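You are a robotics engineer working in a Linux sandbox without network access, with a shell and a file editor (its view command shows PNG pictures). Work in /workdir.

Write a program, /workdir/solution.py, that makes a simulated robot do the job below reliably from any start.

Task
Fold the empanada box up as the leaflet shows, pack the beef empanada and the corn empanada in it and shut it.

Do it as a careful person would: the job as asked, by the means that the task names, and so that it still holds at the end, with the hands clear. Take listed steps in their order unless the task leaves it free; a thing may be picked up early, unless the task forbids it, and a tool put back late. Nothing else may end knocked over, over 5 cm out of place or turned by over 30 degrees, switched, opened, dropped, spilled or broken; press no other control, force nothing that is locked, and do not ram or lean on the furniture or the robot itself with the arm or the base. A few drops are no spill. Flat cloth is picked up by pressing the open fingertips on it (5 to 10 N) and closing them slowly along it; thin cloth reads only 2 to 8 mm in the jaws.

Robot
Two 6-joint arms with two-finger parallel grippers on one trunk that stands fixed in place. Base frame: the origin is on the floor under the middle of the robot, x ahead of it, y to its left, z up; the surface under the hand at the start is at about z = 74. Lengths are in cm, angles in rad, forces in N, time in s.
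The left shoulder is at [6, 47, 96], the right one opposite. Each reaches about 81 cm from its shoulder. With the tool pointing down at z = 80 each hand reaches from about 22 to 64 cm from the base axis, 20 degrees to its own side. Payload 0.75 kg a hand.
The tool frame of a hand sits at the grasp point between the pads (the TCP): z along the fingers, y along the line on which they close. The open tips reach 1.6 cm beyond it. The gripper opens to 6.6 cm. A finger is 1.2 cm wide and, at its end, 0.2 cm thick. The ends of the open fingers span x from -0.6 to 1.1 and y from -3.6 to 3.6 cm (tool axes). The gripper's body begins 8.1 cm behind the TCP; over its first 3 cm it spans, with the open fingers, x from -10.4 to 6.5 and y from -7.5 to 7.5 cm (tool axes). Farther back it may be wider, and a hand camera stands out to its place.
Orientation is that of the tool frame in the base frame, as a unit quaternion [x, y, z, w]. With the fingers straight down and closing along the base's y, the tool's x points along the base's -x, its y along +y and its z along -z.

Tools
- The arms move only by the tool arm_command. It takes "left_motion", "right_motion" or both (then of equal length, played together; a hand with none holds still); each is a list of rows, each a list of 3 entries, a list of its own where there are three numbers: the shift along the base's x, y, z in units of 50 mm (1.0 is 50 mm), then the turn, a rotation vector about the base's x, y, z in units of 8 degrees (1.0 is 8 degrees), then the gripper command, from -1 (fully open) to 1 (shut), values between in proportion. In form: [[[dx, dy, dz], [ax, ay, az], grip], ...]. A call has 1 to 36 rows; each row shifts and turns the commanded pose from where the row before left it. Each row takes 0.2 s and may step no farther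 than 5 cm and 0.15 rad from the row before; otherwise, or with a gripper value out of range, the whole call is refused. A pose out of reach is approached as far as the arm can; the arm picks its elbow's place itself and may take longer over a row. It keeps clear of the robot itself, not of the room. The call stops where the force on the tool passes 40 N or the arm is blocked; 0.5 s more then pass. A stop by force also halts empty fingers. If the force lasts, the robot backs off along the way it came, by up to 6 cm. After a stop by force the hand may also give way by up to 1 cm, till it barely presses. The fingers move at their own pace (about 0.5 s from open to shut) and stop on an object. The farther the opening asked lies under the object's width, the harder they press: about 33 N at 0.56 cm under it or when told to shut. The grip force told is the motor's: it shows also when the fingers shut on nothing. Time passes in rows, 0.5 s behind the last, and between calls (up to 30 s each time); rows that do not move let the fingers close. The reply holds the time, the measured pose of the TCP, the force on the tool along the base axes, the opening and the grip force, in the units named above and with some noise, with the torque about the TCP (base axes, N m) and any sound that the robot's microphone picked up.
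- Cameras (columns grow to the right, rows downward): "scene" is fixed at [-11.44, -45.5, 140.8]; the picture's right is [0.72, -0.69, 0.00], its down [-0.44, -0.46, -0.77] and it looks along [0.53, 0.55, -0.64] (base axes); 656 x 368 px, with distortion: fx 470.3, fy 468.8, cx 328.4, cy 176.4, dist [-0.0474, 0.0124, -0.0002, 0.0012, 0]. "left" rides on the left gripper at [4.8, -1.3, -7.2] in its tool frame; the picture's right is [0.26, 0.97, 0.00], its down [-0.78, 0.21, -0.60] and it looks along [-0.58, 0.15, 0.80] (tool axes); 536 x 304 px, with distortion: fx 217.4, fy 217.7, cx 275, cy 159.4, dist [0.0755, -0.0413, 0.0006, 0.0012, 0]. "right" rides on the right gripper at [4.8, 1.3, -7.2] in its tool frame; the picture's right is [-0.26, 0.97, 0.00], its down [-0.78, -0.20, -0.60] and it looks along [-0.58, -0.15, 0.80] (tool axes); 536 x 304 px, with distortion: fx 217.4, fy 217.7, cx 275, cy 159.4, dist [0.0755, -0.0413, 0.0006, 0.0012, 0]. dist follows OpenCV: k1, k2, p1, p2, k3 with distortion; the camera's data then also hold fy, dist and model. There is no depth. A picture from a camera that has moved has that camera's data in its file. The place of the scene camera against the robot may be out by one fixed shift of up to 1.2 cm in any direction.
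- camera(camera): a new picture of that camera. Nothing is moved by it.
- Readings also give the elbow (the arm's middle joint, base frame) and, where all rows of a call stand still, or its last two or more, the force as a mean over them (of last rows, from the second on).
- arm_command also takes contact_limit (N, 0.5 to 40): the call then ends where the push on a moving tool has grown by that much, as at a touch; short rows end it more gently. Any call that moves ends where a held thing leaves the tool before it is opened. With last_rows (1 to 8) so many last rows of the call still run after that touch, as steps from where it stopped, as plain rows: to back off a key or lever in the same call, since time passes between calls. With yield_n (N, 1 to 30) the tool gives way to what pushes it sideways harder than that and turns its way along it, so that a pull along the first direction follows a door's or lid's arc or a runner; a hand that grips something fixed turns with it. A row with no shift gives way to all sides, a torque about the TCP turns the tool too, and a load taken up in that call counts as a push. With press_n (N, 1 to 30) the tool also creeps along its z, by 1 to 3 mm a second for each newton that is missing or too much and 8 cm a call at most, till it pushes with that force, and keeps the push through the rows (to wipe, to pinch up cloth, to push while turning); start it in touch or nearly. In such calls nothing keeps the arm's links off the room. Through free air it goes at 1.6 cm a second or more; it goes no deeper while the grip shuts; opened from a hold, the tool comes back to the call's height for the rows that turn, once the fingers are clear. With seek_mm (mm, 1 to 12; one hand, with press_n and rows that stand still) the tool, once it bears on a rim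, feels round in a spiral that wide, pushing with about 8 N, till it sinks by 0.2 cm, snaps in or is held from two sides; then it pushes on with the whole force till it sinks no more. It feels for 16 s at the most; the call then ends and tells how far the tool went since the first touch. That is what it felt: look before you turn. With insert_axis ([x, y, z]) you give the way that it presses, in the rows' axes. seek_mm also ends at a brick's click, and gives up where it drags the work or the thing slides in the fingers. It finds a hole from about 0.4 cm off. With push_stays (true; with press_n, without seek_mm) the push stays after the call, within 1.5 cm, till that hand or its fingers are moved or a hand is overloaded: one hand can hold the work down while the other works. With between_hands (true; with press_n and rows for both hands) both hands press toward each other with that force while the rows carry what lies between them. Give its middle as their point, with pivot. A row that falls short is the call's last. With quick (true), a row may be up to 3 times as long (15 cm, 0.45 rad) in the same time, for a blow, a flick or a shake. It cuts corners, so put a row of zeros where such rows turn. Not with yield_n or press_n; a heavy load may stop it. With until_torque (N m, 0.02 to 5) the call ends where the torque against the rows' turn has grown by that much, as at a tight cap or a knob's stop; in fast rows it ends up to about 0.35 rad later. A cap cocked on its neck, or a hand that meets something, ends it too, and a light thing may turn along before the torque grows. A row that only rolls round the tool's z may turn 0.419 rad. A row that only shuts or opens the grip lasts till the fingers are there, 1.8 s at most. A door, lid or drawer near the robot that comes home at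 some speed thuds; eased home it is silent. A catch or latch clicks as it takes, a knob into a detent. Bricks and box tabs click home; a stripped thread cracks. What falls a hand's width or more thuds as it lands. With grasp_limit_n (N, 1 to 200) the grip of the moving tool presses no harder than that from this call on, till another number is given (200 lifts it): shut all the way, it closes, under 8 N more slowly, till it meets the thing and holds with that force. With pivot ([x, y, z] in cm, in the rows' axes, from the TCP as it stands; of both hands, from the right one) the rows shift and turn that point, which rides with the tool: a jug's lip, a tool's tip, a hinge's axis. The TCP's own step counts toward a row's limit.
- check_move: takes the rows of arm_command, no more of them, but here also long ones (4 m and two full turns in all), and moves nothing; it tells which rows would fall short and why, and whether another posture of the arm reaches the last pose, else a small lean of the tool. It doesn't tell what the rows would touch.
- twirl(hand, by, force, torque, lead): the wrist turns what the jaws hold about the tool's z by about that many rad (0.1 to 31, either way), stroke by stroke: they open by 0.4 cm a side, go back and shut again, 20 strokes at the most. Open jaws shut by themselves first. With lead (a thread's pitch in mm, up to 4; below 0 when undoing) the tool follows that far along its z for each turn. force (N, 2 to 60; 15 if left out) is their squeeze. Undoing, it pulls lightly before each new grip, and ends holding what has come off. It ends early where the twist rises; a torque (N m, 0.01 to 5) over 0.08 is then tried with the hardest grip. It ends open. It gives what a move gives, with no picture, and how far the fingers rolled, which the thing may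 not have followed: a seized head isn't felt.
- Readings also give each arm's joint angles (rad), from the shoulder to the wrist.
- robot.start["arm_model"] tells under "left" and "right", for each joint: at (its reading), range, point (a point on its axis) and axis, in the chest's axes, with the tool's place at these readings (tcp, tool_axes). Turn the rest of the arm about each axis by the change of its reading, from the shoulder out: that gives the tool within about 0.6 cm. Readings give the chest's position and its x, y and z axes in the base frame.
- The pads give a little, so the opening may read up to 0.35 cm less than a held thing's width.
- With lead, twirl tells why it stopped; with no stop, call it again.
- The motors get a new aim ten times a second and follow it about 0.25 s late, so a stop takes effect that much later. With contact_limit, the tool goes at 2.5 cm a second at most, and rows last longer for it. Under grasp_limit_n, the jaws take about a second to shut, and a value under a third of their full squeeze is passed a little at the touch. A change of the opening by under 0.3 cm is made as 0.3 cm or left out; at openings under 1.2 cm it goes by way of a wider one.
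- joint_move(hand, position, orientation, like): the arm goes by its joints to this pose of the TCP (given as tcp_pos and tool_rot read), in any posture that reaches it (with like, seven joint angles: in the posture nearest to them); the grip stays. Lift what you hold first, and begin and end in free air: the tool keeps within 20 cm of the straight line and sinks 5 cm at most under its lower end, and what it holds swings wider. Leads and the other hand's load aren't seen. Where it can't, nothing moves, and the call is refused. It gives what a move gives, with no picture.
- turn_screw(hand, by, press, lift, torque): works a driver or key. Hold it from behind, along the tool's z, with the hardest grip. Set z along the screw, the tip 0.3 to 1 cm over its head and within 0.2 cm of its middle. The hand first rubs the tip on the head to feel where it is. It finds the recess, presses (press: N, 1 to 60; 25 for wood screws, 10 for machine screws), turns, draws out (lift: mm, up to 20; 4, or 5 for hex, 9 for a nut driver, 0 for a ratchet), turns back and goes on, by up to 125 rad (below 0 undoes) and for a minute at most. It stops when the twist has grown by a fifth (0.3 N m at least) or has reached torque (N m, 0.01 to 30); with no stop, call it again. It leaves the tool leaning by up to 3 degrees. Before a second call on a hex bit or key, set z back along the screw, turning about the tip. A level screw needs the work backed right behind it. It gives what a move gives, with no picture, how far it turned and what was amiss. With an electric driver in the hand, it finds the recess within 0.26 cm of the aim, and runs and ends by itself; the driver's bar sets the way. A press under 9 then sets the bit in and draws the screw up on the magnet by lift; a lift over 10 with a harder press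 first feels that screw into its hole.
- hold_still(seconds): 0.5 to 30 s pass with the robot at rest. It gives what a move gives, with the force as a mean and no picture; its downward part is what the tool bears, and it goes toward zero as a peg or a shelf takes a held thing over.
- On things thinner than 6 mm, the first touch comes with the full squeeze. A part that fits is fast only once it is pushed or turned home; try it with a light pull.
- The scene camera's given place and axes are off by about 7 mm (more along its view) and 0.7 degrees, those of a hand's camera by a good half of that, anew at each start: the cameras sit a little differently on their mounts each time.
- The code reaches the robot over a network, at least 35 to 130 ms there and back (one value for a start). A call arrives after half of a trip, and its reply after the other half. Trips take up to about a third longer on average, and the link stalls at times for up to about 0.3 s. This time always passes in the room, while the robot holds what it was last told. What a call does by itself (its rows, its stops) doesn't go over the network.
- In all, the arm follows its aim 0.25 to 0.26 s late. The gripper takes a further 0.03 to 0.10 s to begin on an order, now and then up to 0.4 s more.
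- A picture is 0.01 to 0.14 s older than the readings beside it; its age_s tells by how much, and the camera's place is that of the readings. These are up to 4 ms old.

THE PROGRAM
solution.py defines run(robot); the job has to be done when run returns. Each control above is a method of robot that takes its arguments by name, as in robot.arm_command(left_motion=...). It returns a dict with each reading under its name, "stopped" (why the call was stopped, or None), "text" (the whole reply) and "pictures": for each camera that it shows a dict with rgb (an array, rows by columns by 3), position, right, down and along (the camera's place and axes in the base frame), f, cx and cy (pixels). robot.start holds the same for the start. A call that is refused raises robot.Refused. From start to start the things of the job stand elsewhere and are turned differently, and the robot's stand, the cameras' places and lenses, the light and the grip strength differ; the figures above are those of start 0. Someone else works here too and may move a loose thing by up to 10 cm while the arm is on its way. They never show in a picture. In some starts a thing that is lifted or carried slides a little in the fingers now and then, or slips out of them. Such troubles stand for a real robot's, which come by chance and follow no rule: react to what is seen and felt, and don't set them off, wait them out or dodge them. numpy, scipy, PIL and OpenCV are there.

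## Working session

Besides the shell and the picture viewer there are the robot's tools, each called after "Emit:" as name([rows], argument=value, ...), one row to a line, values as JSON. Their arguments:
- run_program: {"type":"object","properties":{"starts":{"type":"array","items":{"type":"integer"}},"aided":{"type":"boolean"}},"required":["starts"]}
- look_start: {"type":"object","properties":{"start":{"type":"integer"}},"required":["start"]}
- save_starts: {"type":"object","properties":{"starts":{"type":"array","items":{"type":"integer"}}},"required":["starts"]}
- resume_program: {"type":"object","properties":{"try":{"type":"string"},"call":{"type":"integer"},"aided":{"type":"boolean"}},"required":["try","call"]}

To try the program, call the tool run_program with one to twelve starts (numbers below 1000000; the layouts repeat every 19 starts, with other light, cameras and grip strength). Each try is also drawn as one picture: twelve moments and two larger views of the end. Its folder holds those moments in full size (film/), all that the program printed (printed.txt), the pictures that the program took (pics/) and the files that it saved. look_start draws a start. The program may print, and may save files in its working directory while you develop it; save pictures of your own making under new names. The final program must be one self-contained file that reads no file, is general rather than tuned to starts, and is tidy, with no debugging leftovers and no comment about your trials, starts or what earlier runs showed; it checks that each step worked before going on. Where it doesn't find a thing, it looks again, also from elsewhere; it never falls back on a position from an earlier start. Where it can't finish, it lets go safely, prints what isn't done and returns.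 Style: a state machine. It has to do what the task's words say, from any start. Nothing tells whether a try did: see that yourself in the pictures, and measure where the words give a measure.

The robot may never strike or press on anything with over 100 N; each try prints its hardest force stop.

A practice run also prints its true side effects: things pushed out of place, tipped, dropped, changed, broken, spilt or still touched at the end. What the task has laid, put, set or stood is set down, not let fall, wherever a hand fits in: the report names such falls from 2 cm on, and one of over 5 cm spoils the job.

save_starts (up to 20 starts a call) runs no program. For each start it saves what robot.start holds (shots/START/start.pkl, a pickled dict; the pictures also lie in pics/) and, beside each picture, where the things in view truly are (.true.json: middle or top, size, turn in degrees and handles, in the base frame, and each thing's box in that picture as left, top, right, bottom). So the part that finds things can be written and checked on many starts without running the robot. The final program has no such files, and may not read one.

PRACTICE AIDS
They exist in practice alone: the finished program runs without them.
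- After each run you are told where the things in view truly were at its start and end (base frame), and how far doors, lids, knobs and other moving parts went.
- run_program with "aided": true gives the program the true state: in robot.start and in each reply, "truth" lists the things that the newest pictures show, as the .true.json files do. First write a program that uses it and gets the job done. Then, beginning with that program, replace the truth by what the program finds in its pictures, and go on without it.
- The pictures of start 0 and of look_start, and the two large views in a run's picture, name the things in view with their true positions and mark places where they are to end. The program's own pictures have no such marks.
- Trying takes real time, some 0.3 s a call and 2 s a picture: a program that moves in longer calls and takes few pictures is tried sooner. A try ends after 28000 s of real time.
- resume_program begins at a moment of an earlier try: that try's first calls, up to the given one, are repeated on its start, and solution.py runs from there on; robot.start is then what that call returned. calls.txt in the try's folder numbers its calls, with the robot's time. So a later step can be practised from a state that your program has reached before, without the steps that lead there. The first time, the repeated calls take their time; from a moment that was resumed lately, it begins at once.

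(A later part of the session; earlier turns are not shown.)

View /workdir/runs/058_start7/film.png

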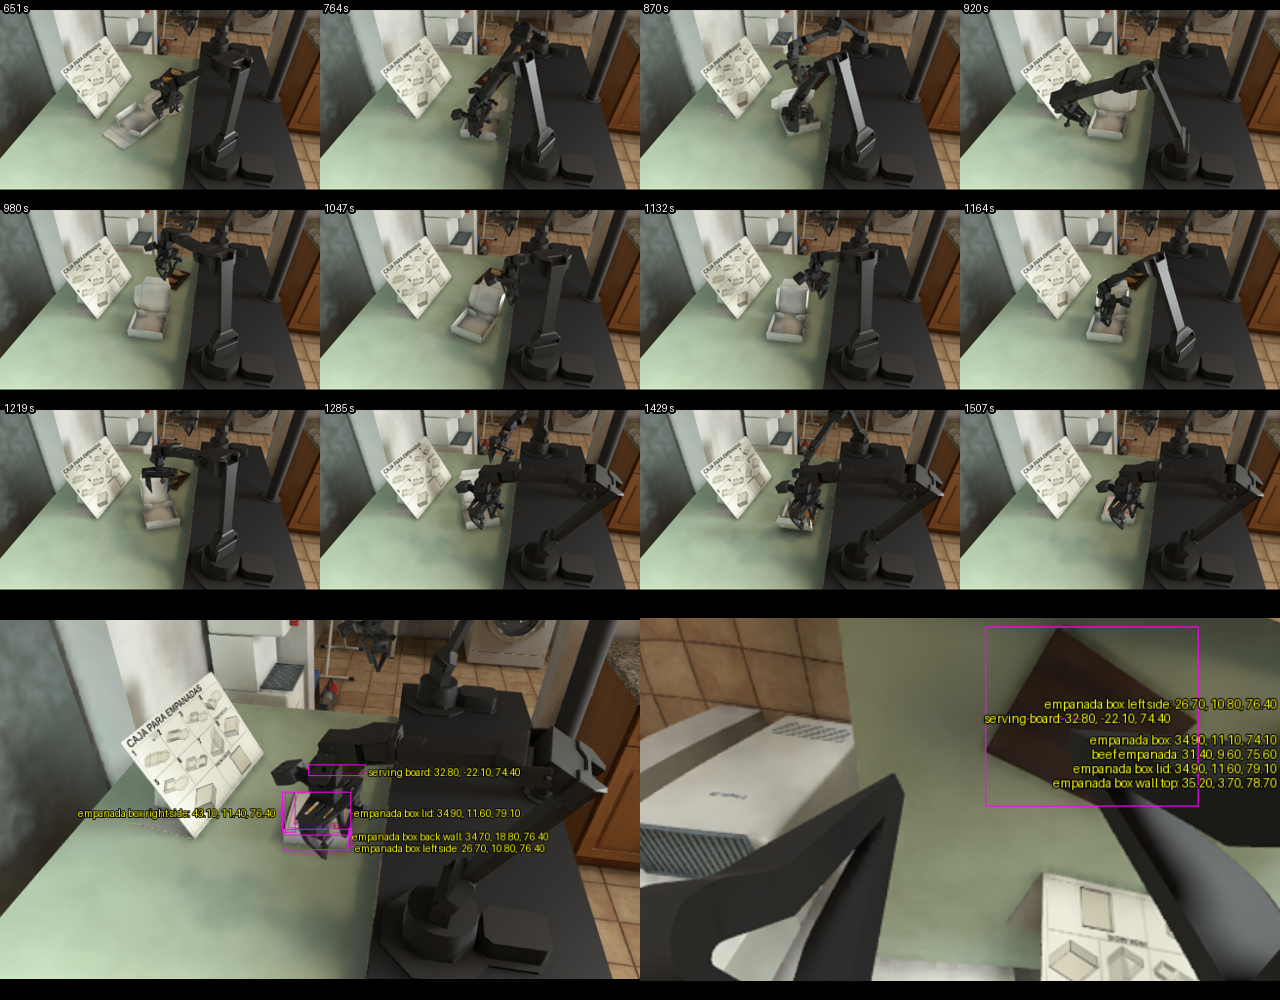

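```bash
cd /workdir && wc src/*.py devtools.py mock.py solution.py && cat solution.py
```

```text
   236   1293   9406 src/a_geom.py
   322   2174  17382 src/b_vision.py
   268   1567  13433 src/c_motion.py
    96    571   4710 src/d_room.py
   136    833   6577 src/e_plan.py
   570   3271  27609 src/f_steps.py
   333   2037  16044 src/g_look.py
   127    782   6739 src/h_move.py
   146    923   7654 src/i_pack.py
   206    885   8536 src/j_main.py
   121    609   9132 devtools.py
    49    230   3679 mock.py
     3     12    214 solution.py
  2613  15187 131115 total
import sys; sys.path.insert(0,'/workdir')
from devtools import *
def run(robot): drive(robot,('057_start7',238),fix=lambda p:p.rig.belief.expect_angles(FrontRoll.LATCHED),stop=lambda p:sum(p.troubles.values())>=3)
```

```bash
cd /workdir && cat src/f_steps.py
```

```text
# ---------------------------------------------------------------- folding

TRAY_FLAT = ('floor', 'front', 'top', 'inner', 'back')
CREASING = 20


def with_angle(angles, name, degrees):
    return np.where(np.arange(COUNT) == INDEX[name], rad(degrees), angles)


def with_stand(angles, back, slope):
    """The angles with the back wall at one angle and the lid at a slope against the table."""
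    return with_angle(with_angle(angles, 'back', back), 'lid', slope - back)


def lying_flat(angles, names):
    """Those of these panels that lie on the table."""
    return [name for name in names if np.abs(angles[MOVED_BY[INDEX[name]]]).sum() < rad(6)]


class EdgeLift(Job):
    """Carries a flat panel's edge up on a leaning fingertip."""

    PUSH, CARRY, STRAIGHTEN = 9.0, 40, 0

    def __init__(self, name, width, places, leans, skews=(0, -30, 30)):
        i = INDEX[name]
        self.name, self.width, self.hinge, self.out, self.axis = name, width, HINGE[i], OUT[i], AXIS[i]
        self.ways = [(place, skew, side, lean) for place in places for skew in skews for side in (1, -1)
                     for lean in leans]

    def like(self, way):
        return -abs(way[1]) / 150 - way[3] / 150

    def load(self, way, spots):
        return self.PUSH * np.abs((spots - self.hinge) @ self.axis - way[0])

    def tool(self, way):
        """The tool's axes, and the leading corner of its lower fingertip."""
        _, skew, side, lean = way[:4]
        out = turn_z(rad(skew)) @ self.out
        R = tool_axes(leaning(-out, lean), side * out)
        return R, finger(side) - 0.5 * EX * np.sign(np.round(R[:, 0] @ self.out, 3))

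    def at(self, way, out, height):
        return self.hinge + way[0] * self.axis + out * self.out + (height - HALF) * UP

    def along(self, degrees):
        return np.cos(rad(degrees)) * self.out + np.sin(rad(degrees)) * UP

    def on(self, way, degrees, radius, under=0.0):
        return self.hinge + way[0] * self.axis + radius * self.along(degrees) - under * self.along(degrees + 90)

    def hover(self, way):
        R, pivot = self.tool(way)
        return self.at(way, self.width + 0.7, 4.0), R, pivot, OPEN

    def touch_down(self, rig, arm, way):
        """Set the fingertip on the table outside the edge; returns the height that it reads there."""
        R, pivot = self.tool(way)
        landing = self.at(way, self.width + 0.6, 0)
        rig.play(rig.path(arm).to(landing + 0.7 * UP, R, pivot, OPEN).to(landing, push=-4 * UP, step=0.25).to(rows=1))
        return rig.on_box(arm.point(pivot))[2] * UP

    def lift_edge(self, rig, arm, holder, way):
        """Press on the edge and carry it up far enough to leave a lasting bend; returns the table's level."""
        level = self.touch_down(rig, arm, way)
        path = rig.path(arm).to(self.at(way, self.width, 0) + level, push=-self.PUSH * self.out - 2 * UP, rows=6)
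        for height in np.concatenate([np.arange(1, 7) * 0.07, np.arange(0.7, rad(self.CARRY) * self.width, 0.35)]):
            degrees = deg(height / self.width)
            R = self.tool((*way[:3], way[3] - np.interp(degrees, (8, 30), (0, self.STRAIGHTEN))))[0]
            path.put(self.on(way, degrees, self.width, HALF) + level, R, push=-self.PUSH * self.along(degrees)
                     + min(self.PUSH / 4, 6 * height - 2) * self.along(degrees + 90))
        rig.play(path, rig.path(holder).to(rows=2).to(push=(self.PUSH - 5) * self.out - HOLD_FORCE * UP, rows=4))
        return level

    def let_down(self, rig, arm, holder, way):
        rig.play(rig.path(arm).to(self.on(way, 0.6 * self.CARRY, self.width + 0.6), push=ZERO, rows=4)
                 .to(self.at(way, self.width + 0.9, 0.5), self.tool(way)[0], step=1.0),
                 rig.path(holder).to(push=-HOLD_FORCE * UP, rows=4))


class SideStart(EdgeLift):
    """Gets a side off the table: lifts the tip of one of its ears, grips that and pulls the side up by it."""

    PUSH, CARRY, RAISE = 7.0, 45, 42

    def __init__(self, ear, angles):
        super().__init__(ear, WIDTH[INDEX[ear]], (0,), (14, 26), (0, -25, 25))
        self.ways = [(*way, slant) for way in self.ways for slant in (0, 14, 28)]
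        self.side = PARENT[INDEX[ear]]
        self.outcome = {NAMES[self.side]: 11, ear: 9}
        panels = ('floor', 'back', 'lid') if 'back' in ear else ('floor', 'front')
        self.prepare(holds_on(panels, standing_points(angles, with_angle(angles, NAMES[self.side], self.RAISE))))

    def like(self, way):
        return super().like(way) - way[4] / 200

    def load(self, way, spots):
        return np.maximum(super().load(way, spots), np.interp(spots @ self.out, (-7, 5, 11, 14), (144, 0, 30, 75)))

    def grip(self, way, raised=0.0):
        """The fingertips' place and the tool's axes on the ear, with the side at this angle."""
        slope, swing = 90 - max(way[3], 33), turn(rad(raised) * AXIS[self.side])
        fingers = -np.cos(rad(way[4])) * self.along(slope) - np.sin(rad(way[4])) * OUT[self.side]
        return (HINGE[self.side] + swing @ (self.on(way, slope, 2.6) - HINGE[self.side]),
                swing @ tool_axes(fingers, -way[2] * self.along(slope + 90)))

    def flatten(self, way, out, height):
        return self.at(way, out, height) - 0.8 * OUT[self.side], self.tool(way)[0], TIP, 0

    def keys(self, way):
        (R, pivot), (point, axes) = self.tool(way), self.grip(way, 15)
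        return tool_keys([(self.at(way, self.width + 1, 0), R, pivot, OPEN), (self.on(way, self.CARRY, self.width), R, pivot, OPEN),
                          *((*self.grip(way, raised), TIP, 3) for raised in np.linspace(0, self.RAISE, 4)),
                          (point - 4.5 * axes[:, 2], axes, TIP, 3), self.flatten(way, 3.7, 0.35)])

    def perform(self, rig, arm, holder, way):
        for attempt in range(4):
            if attempt or rig.belief.angle(self.name) < 12:
                self.lift_edge(rig, arm, holder, way)
                self.let_down(rig, arm, holder, way)
            point, R = self.grip(way)
            path = rig.path(arm).to(self.at(way, self.width + 0.9, 0.5), R, finger(way[2]))
            path.to(self.at(way, self.width - 0.9, 0.55), rows=3).to(point, pivot=TIP, gap=4.0, rows=3)
            rig.play(path.to(gap=0, rows=4).to(rows=2))
            if arm.holds_card():
                break
            rig.play(rig.path(arm).to(gap=OPEN, rows=2).to(*self.hover(way)))
        else:
            raise Trouble('the ear did not come up')
        path = rig.path(arm)
        for raised in (*np.linspace(5, self.RAISE, 7), self.RAISE, self.RAISE, 30, 22, 15):
            point, R = self.grip(way, raised)
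            tangent = unit(np.cross(AXIS[self.side], point - HINGE[self.side]))
            path.put(point, R, push=min(4.5, raised / 3) * tangent)
        rig.play(path)
        path = rig.path(arm).to(gap=3.0, push=ZERO, rows=3).by(-4.5 * R[:, 2])
        path.to(*self.flatten(way, 2.8, 5)).to(*self.flatten(way, 3.0, 1.6), step=1.2)
        rig.play(path.to(*self.flatten(way, 3.7, 0.35), push=-7 * UP, rows=4).to(rows=2))
        rig.wait(CREASING / 2)
        rig.play(rig.path(arm).by(4 * UP, push=ZERO))


class Fold(EdgeLift):
    """Gets a finger under a side that has been started and folds it over, so that it springs back to upright."""

    OVER = 136

    def __init__(self, name, angles):
        super().__init__(name, WIDTH[INDEX[name]], (-5.7, 0, 5.7), (22,))
        self.outcome, self.watched = {name: 82}, [name]
        self.bent_end = np.sign(angles[INDEX['back ear' + name[-1]]] - angles[INDEX['front ear' + name[-1]]])
        self.prepare(holds_on(lying_flat(angles, ('floor', 'front', 'back', 'lid')),
                              standing_points(*(with_angle(angles, name, a) for a in (30, 90, self.OVER)))))

    def load(self, way, spots):
        y, pushed = spots[:, 1], self.at(way, 0, 0)[1]
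        tipping = np.select([y > 12.15, y > 7.65, y < -7.65], [12.15 - pushed, 7.65 - pushed, pushed + 7.65])
        pinning_ear = (y * self.bent_end > 1) & (y < 13)
        return np.max([0.7 * super().load(way, spots), 10 * tipping, 100 * pinning_ear], 0)

    def keys(self, way):
        R, pivot = self.tool(way)
        points = (self.at(way, self.width + 0.8, 0), self.on(way, 70, self.width + 2),
                  self.on(way, self.OVER, self.width - 1, 0.3))
        return [(point - R @ pivot, R, OPEN) for point in points]

    def perform(self, rig, arm, holder, way):
        level = self.touch_down(rig, arm, way)
        radius = self.width - 1.1

        def sweep(path, angles):
            for degrees in angles:
                path.put(self.on(way, degrees, radius + np.interp(degrees, (15, 60), (0.6, 0)), 0.2), path.R,
                         push=(2 + 8 * (degrees / 176)**2) * self.along(degrees + 90))
            return path

        path = rig.path(arm).to(self.at(way, self.width - 0.5, 0) + level, push=-3 * self.out - 1.5 * UP, rows=5)
        rig.play(sweep(path, [7, 12, *np.linspace(19, self.OVER, 14)]).to(rows=2))
        rig.wait(CREASING)
        path = sweep(rig.path(arm), np.linspace(self.OVER - 10, 100, 4))
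        rig.play(path.to(self.on(way, 65, radius + 0.5, 0.3), push=ZERO, rows=3).by(4 * UP))


class Twist(Job):
    """Grips a panel that stands free and twists it round its crease.

    The fingertips go to `spot` of the flat blank; they point along `down`, slanted toward the crease.
    The closing jaws themselves bend the panel as far as FROM.
    """

    FROM, LOOSE = 0, 3.0

    def __init__(self, name, angles, spot, down, slants, holds):
        self.name, self.angles, self.spot, self.down = name, angles, vec(*spot, HALF), down
        self.outcome, self.watched = {name: 0.59 * self.OVER}, [name]
        self.now = max(deg(angles[INDEX[name]]), self.FROM)
        self.sweep = (self.now, (self.now + self.OVER) / 2, 0.6 * self.OVER, self.OVER)
        self.ways = [(slant, side) for slant in slants for side in (1, -1)]
        self.prepare(holds_on(lying_flat(angles, holds), standing_points(*map(self.state, self.sweep))))

    def state(self, degrees):
        return with_angle(self.angles, self.name, degrees)

    def like(self, way):
        return -abs(way[0] - self.ways[0][0]) / 100

    def load(self, way, spots):
        return 2 * norm(spots - self.grip(way, 90)[0], axis=1)

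    def grip(self, way, degrees):
        """The fingertips' place and the tool's axes with the panel at this angle."""
        (slant, side), i = way, INDEX[self.name]
        R, t = panel_frames(self.state(degrees))
        fingers = np.cos(rad(slant)) * self.down - np.sin(rad(slant)) * OUT[i]
        return R[i] @ self.spot + t[i], R[i] @ tool_axes(fingers, side * UP)

    def hover(self, way):
        point, R = self.grip(way, self.now)
        return point - 5 * R[:, 2], R, TIP, OPEN

    def keys(self, way):
        grips = [self.hover(way)[:2], *(self.grip(way, a) for a in self.sweep), self.leave(way)]
        return [(point - R @ TIP, R, 3) for point, R in grips]

    def leave(self, way):
        point, R = self.grip(way, 0.6 * self.OVER)
        return point - 5 * R[:, 2], R

    def perform(self, rig, arm, holder, way):
        def turning(start, end):
            path = rig.path(arm)
            for degrees in np.linspace(start, end, 2 + int(abs(end - start) / 7))[1:]:
                path.put(*self.grip(way, degrees))
            return path

        point, R = self.grip(way, self.now)
        rig.play(rig.path(arm).to(point - 3.5 * R[:, 2], R, TIP).to(point, step=1.2).to(gap=0, rows=5).to(rows=2))
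        if not arm.holds_card():
            raise Trouble(f'the {self.name} is not in the fingers')
        rig.play(turning(self.now, self.OVER), holding=True)
        rig.wait(CREASING)
        rig.play(turning(self.OVER, 0.6 * self.OVER).to(gap=self.LOOSE, rows=4).to(*self.leave(way), step=1.5))


class Ear(Twist):
    """Folds an ear of a standing side in: a front one to spring against its wall, a back one to stand square."""

    def __init__(self, name, angles):
        self.OVER, high, out = (122, 1.9, 2.9) if 'front' in name else (150, 2.7, 3.7)
        i, side = INDEX[name], PARENT[INDEX[name]]
        spot = HINGE[side] + HINGE[i, 1] * EY + high * OUT[side] + out * OUT[i]
        super().__init__(name, with_angle(angles, NAMES[side], 87), spot[:2], -OUT[side], (0, 15, -15),
                         TRAY_FLAT + ('lid',))


class WingTwist(Twist):
    """Bends a wing of the raised lid."""

    FROM, OVER = 32, 128

    def __init__(self, name, angles):
        super().__init__(name, angles, (9.2 * OUT[INDEX[name], 0], 22.3), -EY, (45, 33, 57), ('floor',))
        self.watched.append('lid')


class FlapTwist(Job):
    """Grips the flap of the raised lid, bends it, and draws the back wall up by it.

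    A stop is the back wall's angle, the lid's slope and the flap's angle; the hand rests at every other one.
    """

    STOPS = ((0, 25, 65), (0, 14, 100), (0, 50, 35), (70, 80, 22), (40, 76, 28))

    name, outcome, watched = 'flap', {'back': 24, 'lid': 39, 'flap': 34}, ('back', 'lid')

    def __init__(self, angles):
        self.angles = angles
        back, lid, flap = deg(angles[[INDEX['back'], INDEX['lid'], INDEX['flap']]])
        self.stops = vec((back, back + lid, min(max(flap, 25), 45)), *self.STOPS)
        self.ways = [(slant, side) for slant in (0, 18, -18) for side in (1, -1)]
        self.prepare(holds_on(['floor'], standing_points(*map(self.state, self.stops))))

    def state(self, stop):
        return with_angle(with_stand(self.angles, *stop[:2]), 'flap', stop[2])

    def like(self, way):
        return -abs(way[0]) / 100

    def load(self, way, spots):
        return 2 * norm(spots - self.grip(way, self.STOPS[1])[0], axis=1)

    def grip(self, way, stop, off=0.0):
        R, t = (part[INDEX['flap']] for part in panel_frames(self.state(stop)))
        tool = R @ tool_axes(turn_z(rad(way[0])) @ -EY, way[1] * UP)
        return R @ vec(0, 27.8, HALF) + t - off * tool[:, 2], tool, TIP

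    def hover(self, way):
        return *self.grip(way, self.stops[0], 5), OPEN

    def keys(self, way):
        grips = [self.hover(way)[:3], *(self.grip(way, stop) for stop in self.stops), self.grip(way, self.stops[-1], 3.6)]
        return [(point - R @ pivot, R, 3) for point, R, pivot in grips]

    def perform(self, rig, arm, holder, way):
        rig.play(rig.path(arm).to(*self.grip(way, self.stops[0]), step=1.2).to(gap=0, rows=5).to(rows=2))
        if not arm.holds_card():
            raise Trouble('the flap is not in the fingers')
        for number, (start, end) in enumerate(zip(self.stops, self.stops[1:])):
            path = rig.path(arm)
            for stop in np.linspace(start, end, 2 + int(np.abs(end - start).max() / 6))[1:]:
                path.to(*self.grip(way, stop))
            rig.play(path, holding=True)
            if number % 2:
                rig.wait(CREASING / 2)
        rig.play(rig.path(arm).to(gap=OPEN, rows=4).to(*self.grip(way, self.stops[-1], 3.6), step=1.5))


class WingPinch(Job):
    """Folds a bent wing right over and pinches it flat on the lid, so that it springs back past upright.

    A stop tells where the fingertip behind the lid goes: how far inside the crease, how far behind the lid and how
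    far up along it; then the tool's roll round the crease, the jaws' gap, and by how much the lid is raised.
    """

    ENTER = ((1.8, 1.2, 9.5, 30, OPEN, 0), (2.0, 1.0, 0, 30, OPEN, 0), (2.0, 1.0, 0, 30, OPEN, 6))
    CLOSE = ((3.0, 0.55, 0, 46, 5.9, 6), (3.0, 0.45, 0, 37, 4.9, 6), (3.0, 0.35, 0, 27, 4.1, 6),
             (3.0, 0.2, 0, 15, 3.2, 6), (3.0, 0.1, 0, 4, 2.2, 6), (3.0, 0.1, 0, 0, 0, 6))
    LEAVE = ((3.0, 0.1, 0, 0, 5.0, 0), (3.0, 0.1, 10, 0, 5.0, 0))

    def __init__(self, name, angles):
        self.name, self.angles, self.ways = name, angles, (1, -1)
        self.outcome, self.watched = {name: 102}, (name, 'lid')
        self.prepare(holds_on(['floor'], standing_points(angles, self.raised(6))))

    def raised(self, degrees):
        return with_angle(self.angles, 'lid', deg(self.angles[INDEX['lid']]) + degrees)

    def load(self, way, spots):
        return 2 * norm(spots - self.pose(way, self.CLOSE[-1])[0], axis=1)

    def pose(self, side, stop):
        (inside, behind, higher, roll, gap, raised), i = stop, INDEX[self.name]
        R, t = (part[INDEX['lid']] for part in panel_frames(self.raised(raised)))
        point = vec(HINGE[i, 0], 21.9 + higher, -behind) - inside * OUT[i]
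        gap = gap * (gap > 2)
        return R @ point + t, R @ turn(-rad(roll) * AXIS[i]) @ tool_axes(-EY, side * UP), finger(-side, gap), gap

    def hover(self, way):
        return self.pose(way, self.ENTER[0])

    def keys(self, way):
        return tool_keys(self.pose(way, stop) for stop in self.ENTER + self.CLOSE + self.LEAVE)

    def follow(self, rig, arm, way, stops):
        path = rig.path(arm)
        for start, end in zip(stops, stops[1:]):
            for stop in np.linspace(start, end, 5)[1:]:
                path.to(*self.pose(way, stop), step=1.2)
        return path

    def perform(self, rig, arm, holder, way):
        rig.play(self.follow(rig, arm, way, self.ENTER))
        rig.play(self.follow(rig, arm, way, self.ENTER[-1:] + self.CLOSE))
        rig.wait(3)
        rig.play(self.follow(rig, arm, way, self.CLOSE[-1:] + self.LEAVE))


class Backing:
    """Shut fingers that stand against the front wall."""

    LEAN, spot, entry, gap, force = 40, vec(0, -8.0, 2.2), vec(0, -2, 3), 0, 0

    def __init__(self, roll):
        self.lean, self.R = 20 * (roll % 180 > 0), tool_axes(leaning(EY, self.LEAN), EX) @ turn_z(rad(roll))
        self.pivot = self.pose(self.R, 0, 0, self.LEAN)[2]
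        self.keys = tool_keys(self.pose(self.R, *stop) for stop in ((*self.spot[1:], self.LEAN), Shut.READY, Shut.TUCKED))

    @classmethod
    def pose(cls, R, y, z, lean):
        R = turn(rad(lean - cls.LEAN) * EX) @ R
        return vec(0, y, z), R, TIP + np.sign(R[1]) * (np.abs(R[1]) > 0.2) * (0.5, 0.2, 0), 0


class Shut(Job):
    """One hand strokes the lid over from behind; the other backs the front wall and then tucks the flap in.

    The stroke begins low, so that the back wall is up before the wings pass the ears. It is made by the upper
    finger, and ends with the lower one behind the back wall. Stops are a fingertip's y and z and the tool's lean.
    """

    name, ways, home = 'shutting', (1, -1), vec(35, 9, 0)
    outcome, watched = {'back': 88, 'lid': 94, 'flap': 86}, ('lid', 'back')
    STROKE = ((23.0, 12.0, 38), (14.0, 11.0, 36), (12.0, 5.0, 33), (10.6, 4.9, 33), (8.6, 5.5, 33), (6.8, 6.0, 33),
              (4.5, 6.2, 33), (2.4, 6.0, 33))
    GIVING, LOWER, HOME = (2.1, 6.6, 35), (1.8, 5.5, 25), (1.4, 4.7, 15)
    READY, TUCKED = (-10.8, 5.3, 24), (-6.0, 5.3, 24)

    def __init__(self):
        self.prepare([Backing(roll) for roll in (0, 180, 45, -45, 90, -90)])

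    def load(self, way, spots):
        return np.zeros(len(spots))

    def behind(self, side, y, z, lean):
        return vec(0, y, z), tool_axes(leaning(-EY, lean), side * UP), finger(side, OPEN + 0.4), OPEN

    def hover(self, way):
        return self.behind(way, *self.STROKE[0])

    def keys(self, way):
        return tool_keys(self.behind(way, *stop) for stop in (*self.STROKE, self.LOWER, self.HOME))

    def perform(self, rig, arm, holder, way):
        path = rig.path(arm)
        for stop in self.STROKE[1:]:
            path.to(*self.behind(way, *stop), step=0.5)
        rig.play(path)
        ready, tucked = (Backing.pose(rig.path(holder).R, *stop) for stop in (self.READY, self.TUCKED))
        rig.play(rig.path(holder).by(-3 * EY).to(*ready, step=1.0))
        rig.play(rig.path(holder).to(*tucked, push=3 * EY, rows=14),
                 rig.path(arm).to(rows=3).to(*self.behind(way, *self.GIVING), push=-2 * EY, rows=9))
        rig.play(rig.path(arm).to(*self.behind(way, *self.LOWER), push=-2 * EY - 4 * UP, step=0.25))
        rig.play(rig.path(holder).to(*ready, push=ZERO, step=0.4), rig.path(arm).to(push=-4 * UP, rows=3))
        rig.play(rig.path(arm).to(*self.behind(way, *self.HOME), step=0.25))
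        rig.wait(CREASING)
        rig.play(rig.path(arm).by(vec(0, 2, 4.5), push=ZERO, rows=8))


class LidLift(EdgeLift):
    """Lifts the lid by the flap's edge and creases it, so that it stands up."""

    PUSH, CARRY, OVER = 5.0, 32, 110
    outcome, watched = {'lid': 50, 'flap': 32}, ('lid', 'back', 'flap')

    def __init__(self, angles):
        super().__init__('lid', 17.88, (-3.5, 0, 3.5), (22,), (0,))
        self.prepare(holds_on(['floor'], standing_points(angles, with_angle(angles, 'lid', self.OVER))))

    def under(self, way, degrees):
        radius, lean = np.interp(degrees, (self.CARRY, 55, self.OVER), (self.width, 16.2, 15.6)), np.interp(degrees, (self.CARRY, 55), (22, 40))
        return (self.on(way, degrees, radius, HALF), *self.tool((*way[:3], lean)))

    def keys(self, way):
        stops = [(self.at(way, self.width + 1, 0), *self.tool(way)), *(self.under(way, a) for a in (10, 21, 32, 55, 80, self.OVER))]
        R, pivot = stops[-1][1:]
        stops += [(self.on(way, 36, 15.8, HALF) - back * R[:, 2], R, pivot) for back in (0, 6)]
        return tool_keys((*stop, OPEN) for stop in stops)

    def perform(self, rig, arm, holder, way):
        self.lift_edge(rig, arm, holder, way)
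        path = rig.path(arm)
        for degrees in (36, 40, 45, 50, 55):
            path.to(*self.under(way, degrees), push=-np.interp(degrees, (32, 55), (4, 0)) * self.along(degrees))
        rig.play(path, rig.path(holder).to(push=-HOLD_FORCE * UP, rows=4))
        path = rig.path(arm)
        for degrees in np.linspace(60, self.OVER, 11):
            path.to(*self.under(way, degrees))
        rig.play(path)
        rig.wait(CREASING)
        path = rig.path(arm)
        for degrees in np.linspace(self.OVER - 5, 36, 16):
            path.to(self.on(way, degrees, 15.8, HALF))
        rig.play(path.to(rows=3).by(-6 * path.R[:, 2]))


class FrontRoll(EdgeLift):
    """Creases the wall's top, raises the front wall, curls the inner wall over the ears and pinches it home."""

    PUSH, CARRY, STRAIGHTEN = 7.0, 62, 24
    CREASED = {'front': 12, 'top': 72}
    SPRUNG = {'front': 48, 'top': 66, 'inner': 30}
    LATCHED = {'front': 89, 'top': 82, 'inner': 97, 'side+': 89, 'side-': 89, 'front ear+': 90, 'front ear-': 90}
    watched = ('front', 'top', 'inner')
    # the outer fingertip's way: how far inside the front crease and how high, and the tool's lean
    RISE = ((-6.2, 0.3, 38), (-3.8, 0.4, 38), (-3.3, 1.9, 38), (-2.0, 3.1, 40), (-0.1, 3.4, 42))
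    # the inner wall's slopes; it is let up in between, so that the ears slip back against the front wall
    CURL = ((148, 160, 168, 175), (165, 158, 158), (168, 176, 182), (170, 162, 162), (172, 180, 186), (192, 200),
            (208, 218, 228, 236, 242))
    PINCH, SHUT_WALL = vec(0, -7.3, 0.55), 1.25

    def __init__(self, angles):
        super().__init__('top', 5.02, (0,), (22,), (0,))
        front, top = deg(angles[[INDEX['front'], INDEX['top']]])
        self.creased = front > 25 or (front > 8 and top > 40)
        self.rise = self.RISE[2 * int(front > 25):]
        self.prepare(holds_from_behind(standing_points(angles)))

    def load(self, way, spots):
        return np.maximum(super().load(way, spots), 10 + 14 * spots[:, 1])

    def axes(self, way, lean):
        return tool_axes(leaning(EY, lean), way[2] * self.out)

    def stop(self, way, inside, height, lean):
        return vec(0, HINGE[INDEX['front'], 1] + inside, height), self.axes(way, lean), finger(way[2]), OPEN

    def curl(self, way, slope):
        """The inner fingertip near the inner wall's edge, with that wall at a slope and the outer tip on the front."""
        radius, lean = np.interp(slope, (200, 245), (3.5, 3.9)), np.interp(slope, (150, 180, 220), (42, 21, 0))
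        tip = vec(0, -6.97, 4.68) + radius * self.along(slope) + HALF * self.along(slope - 90)
        gap = (tip[1] + 7.85) / np.cos(rad(lean))
        return tip, self.axes(way, lean), finger(-way[2], gap), gap

    def grip(self, way, raised):
        """The fingertips' place and the tool's axes on the inner wall, with the front wall at this angle."""
        corner = HINGE[INDEX['front']] + WIDTH[INDEX['front']] * self.along(raised)
        return corner + 2.8 * self.along(98), self.axes(way, -8)

    def hover(self, way):
        if not self.creased:
            return super().hover(way)
        point, R, pivot, gap = self.stop(way, *self.rise[0])
        return point - 5 * R[:, 2], R, pivot, gap

    def keys(self, way):
        stops = [self.hover(way), *(self.stop(way, *stop) for stop in self.rise[::2]), self.curl(way, 245)]
        if not self.creased:
            stops += [(self.at(way, self.width + 1, 0), *self.tool(way), OPEN), (*self.grip(way, 42), TIP, OPEN)]
        return tool_keys(stops)

    def crease_top(self, rig, arm, holder, way):
        level = self.lift_edge(rig, arm, holder, way)
        path = rig.path(arm).to(self.at(way, 0.8, 3.4) + level, push=-4 * self.out, step=0.5)
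        rig.play(path.to(self.at(way, -1.8, 3.2) + level, step=0.5).to(rows=1),
                 rig.path(holder).to(push=-HOLD_FORCE * UP, rows=4))
        rig.wait(CREASING)
        path = rig.path(arm).to(self.at(way, 0.6, 3.2) + level, push=ZERO, step=1.0)
        rig.play(path.to(*self.grip(way, 3), TIP, 4.0, rows=3).to(gap=0, rows=4).to(rows=2))
        if not arm.holds_card():
            raise Trouble('the inner wall is not in the fingers')
        rig.belief.expect_angles(self.CREASED)
        path = rig.path(arm)
        for raised in (8, 14, 20, 27, 34, 42, 42, 42, 42, 34, 25):
            path.put(*self.grip(way, raised), push=3 * UP)
        rig.play(path)
        point, R, pivot, _ = self.stop(way, *self.RISE[0])
        rig.play(rig.path(arm).to(gap=OPEN, push=ZERO, rows=4).to(point + vec(0, -1, 3), R, pivot))
        return level

    def perform(self, rig, arm, holder, way):
        level, clicks = ZERO if self.creased else self.crease_top(rig, arm, holder, way), rig.clicks
        rig.belief.expect_angles(self.SPRUNG)
        path = rig.path(arm)
        for stop in self.rise:
            point, R, pivot, gap = self.stop(way, *stop)
            push = 3.5 * unit(np.cross(self.axis, point - HINGE[INDEX['front']])) * (stop != self.rise[0])
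            path.to(point + level, R, pivot, gap, push, step=0.7, rows=3)
        rig.play(path)
        for slopes in self.CURL:
            path = rig.path(arm)
            for slope in slopes:
                point, R, pivot, gap = self.curl(way, slope)
                push = vec(0, np.interp(slope, (160, 190), (3.5, 1.5)), -np.interp(slope, (160, 185, 200, 246), (0, 3, 7, 3)))
                path.to(point + level, R, pivot, gap, push, rows=3)
            rig.play(path)
        rig.play(rig.path(arm).to(vec(0, -7.9, self.PINCH[2]) + level, pivot=finger(way[2], 3.3), gap=3.3, push=EY, rows=5))
        for lean in (0, 4, -5) * 4:
            rig.play(rig.path(arm).to(self.PINCH + level, self.axes(way, lean), TIP, 0, rows=4).to(rows=2))
            if rig.clicks > clicks:
                break
        pinched = arm.opening < self.SHUT_WALL
        rig.play(rig.path(arm).to(self.PINCH + level + 0.4 * UP, self.axes(way, 0), gap=3.0, push=ZERO, rows=3))
        if pinched or rig.clicks > clicks:
            rig.belief.expect_angles(self.LATCHED)
            self.watched = ['front']
        rig.play(rig.path(arm).to(vec(0, -8.3, 1.2), pivot=finger(way[2]), gap=OPEN, rows=4).by(6 * UP, step=1.5))
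```

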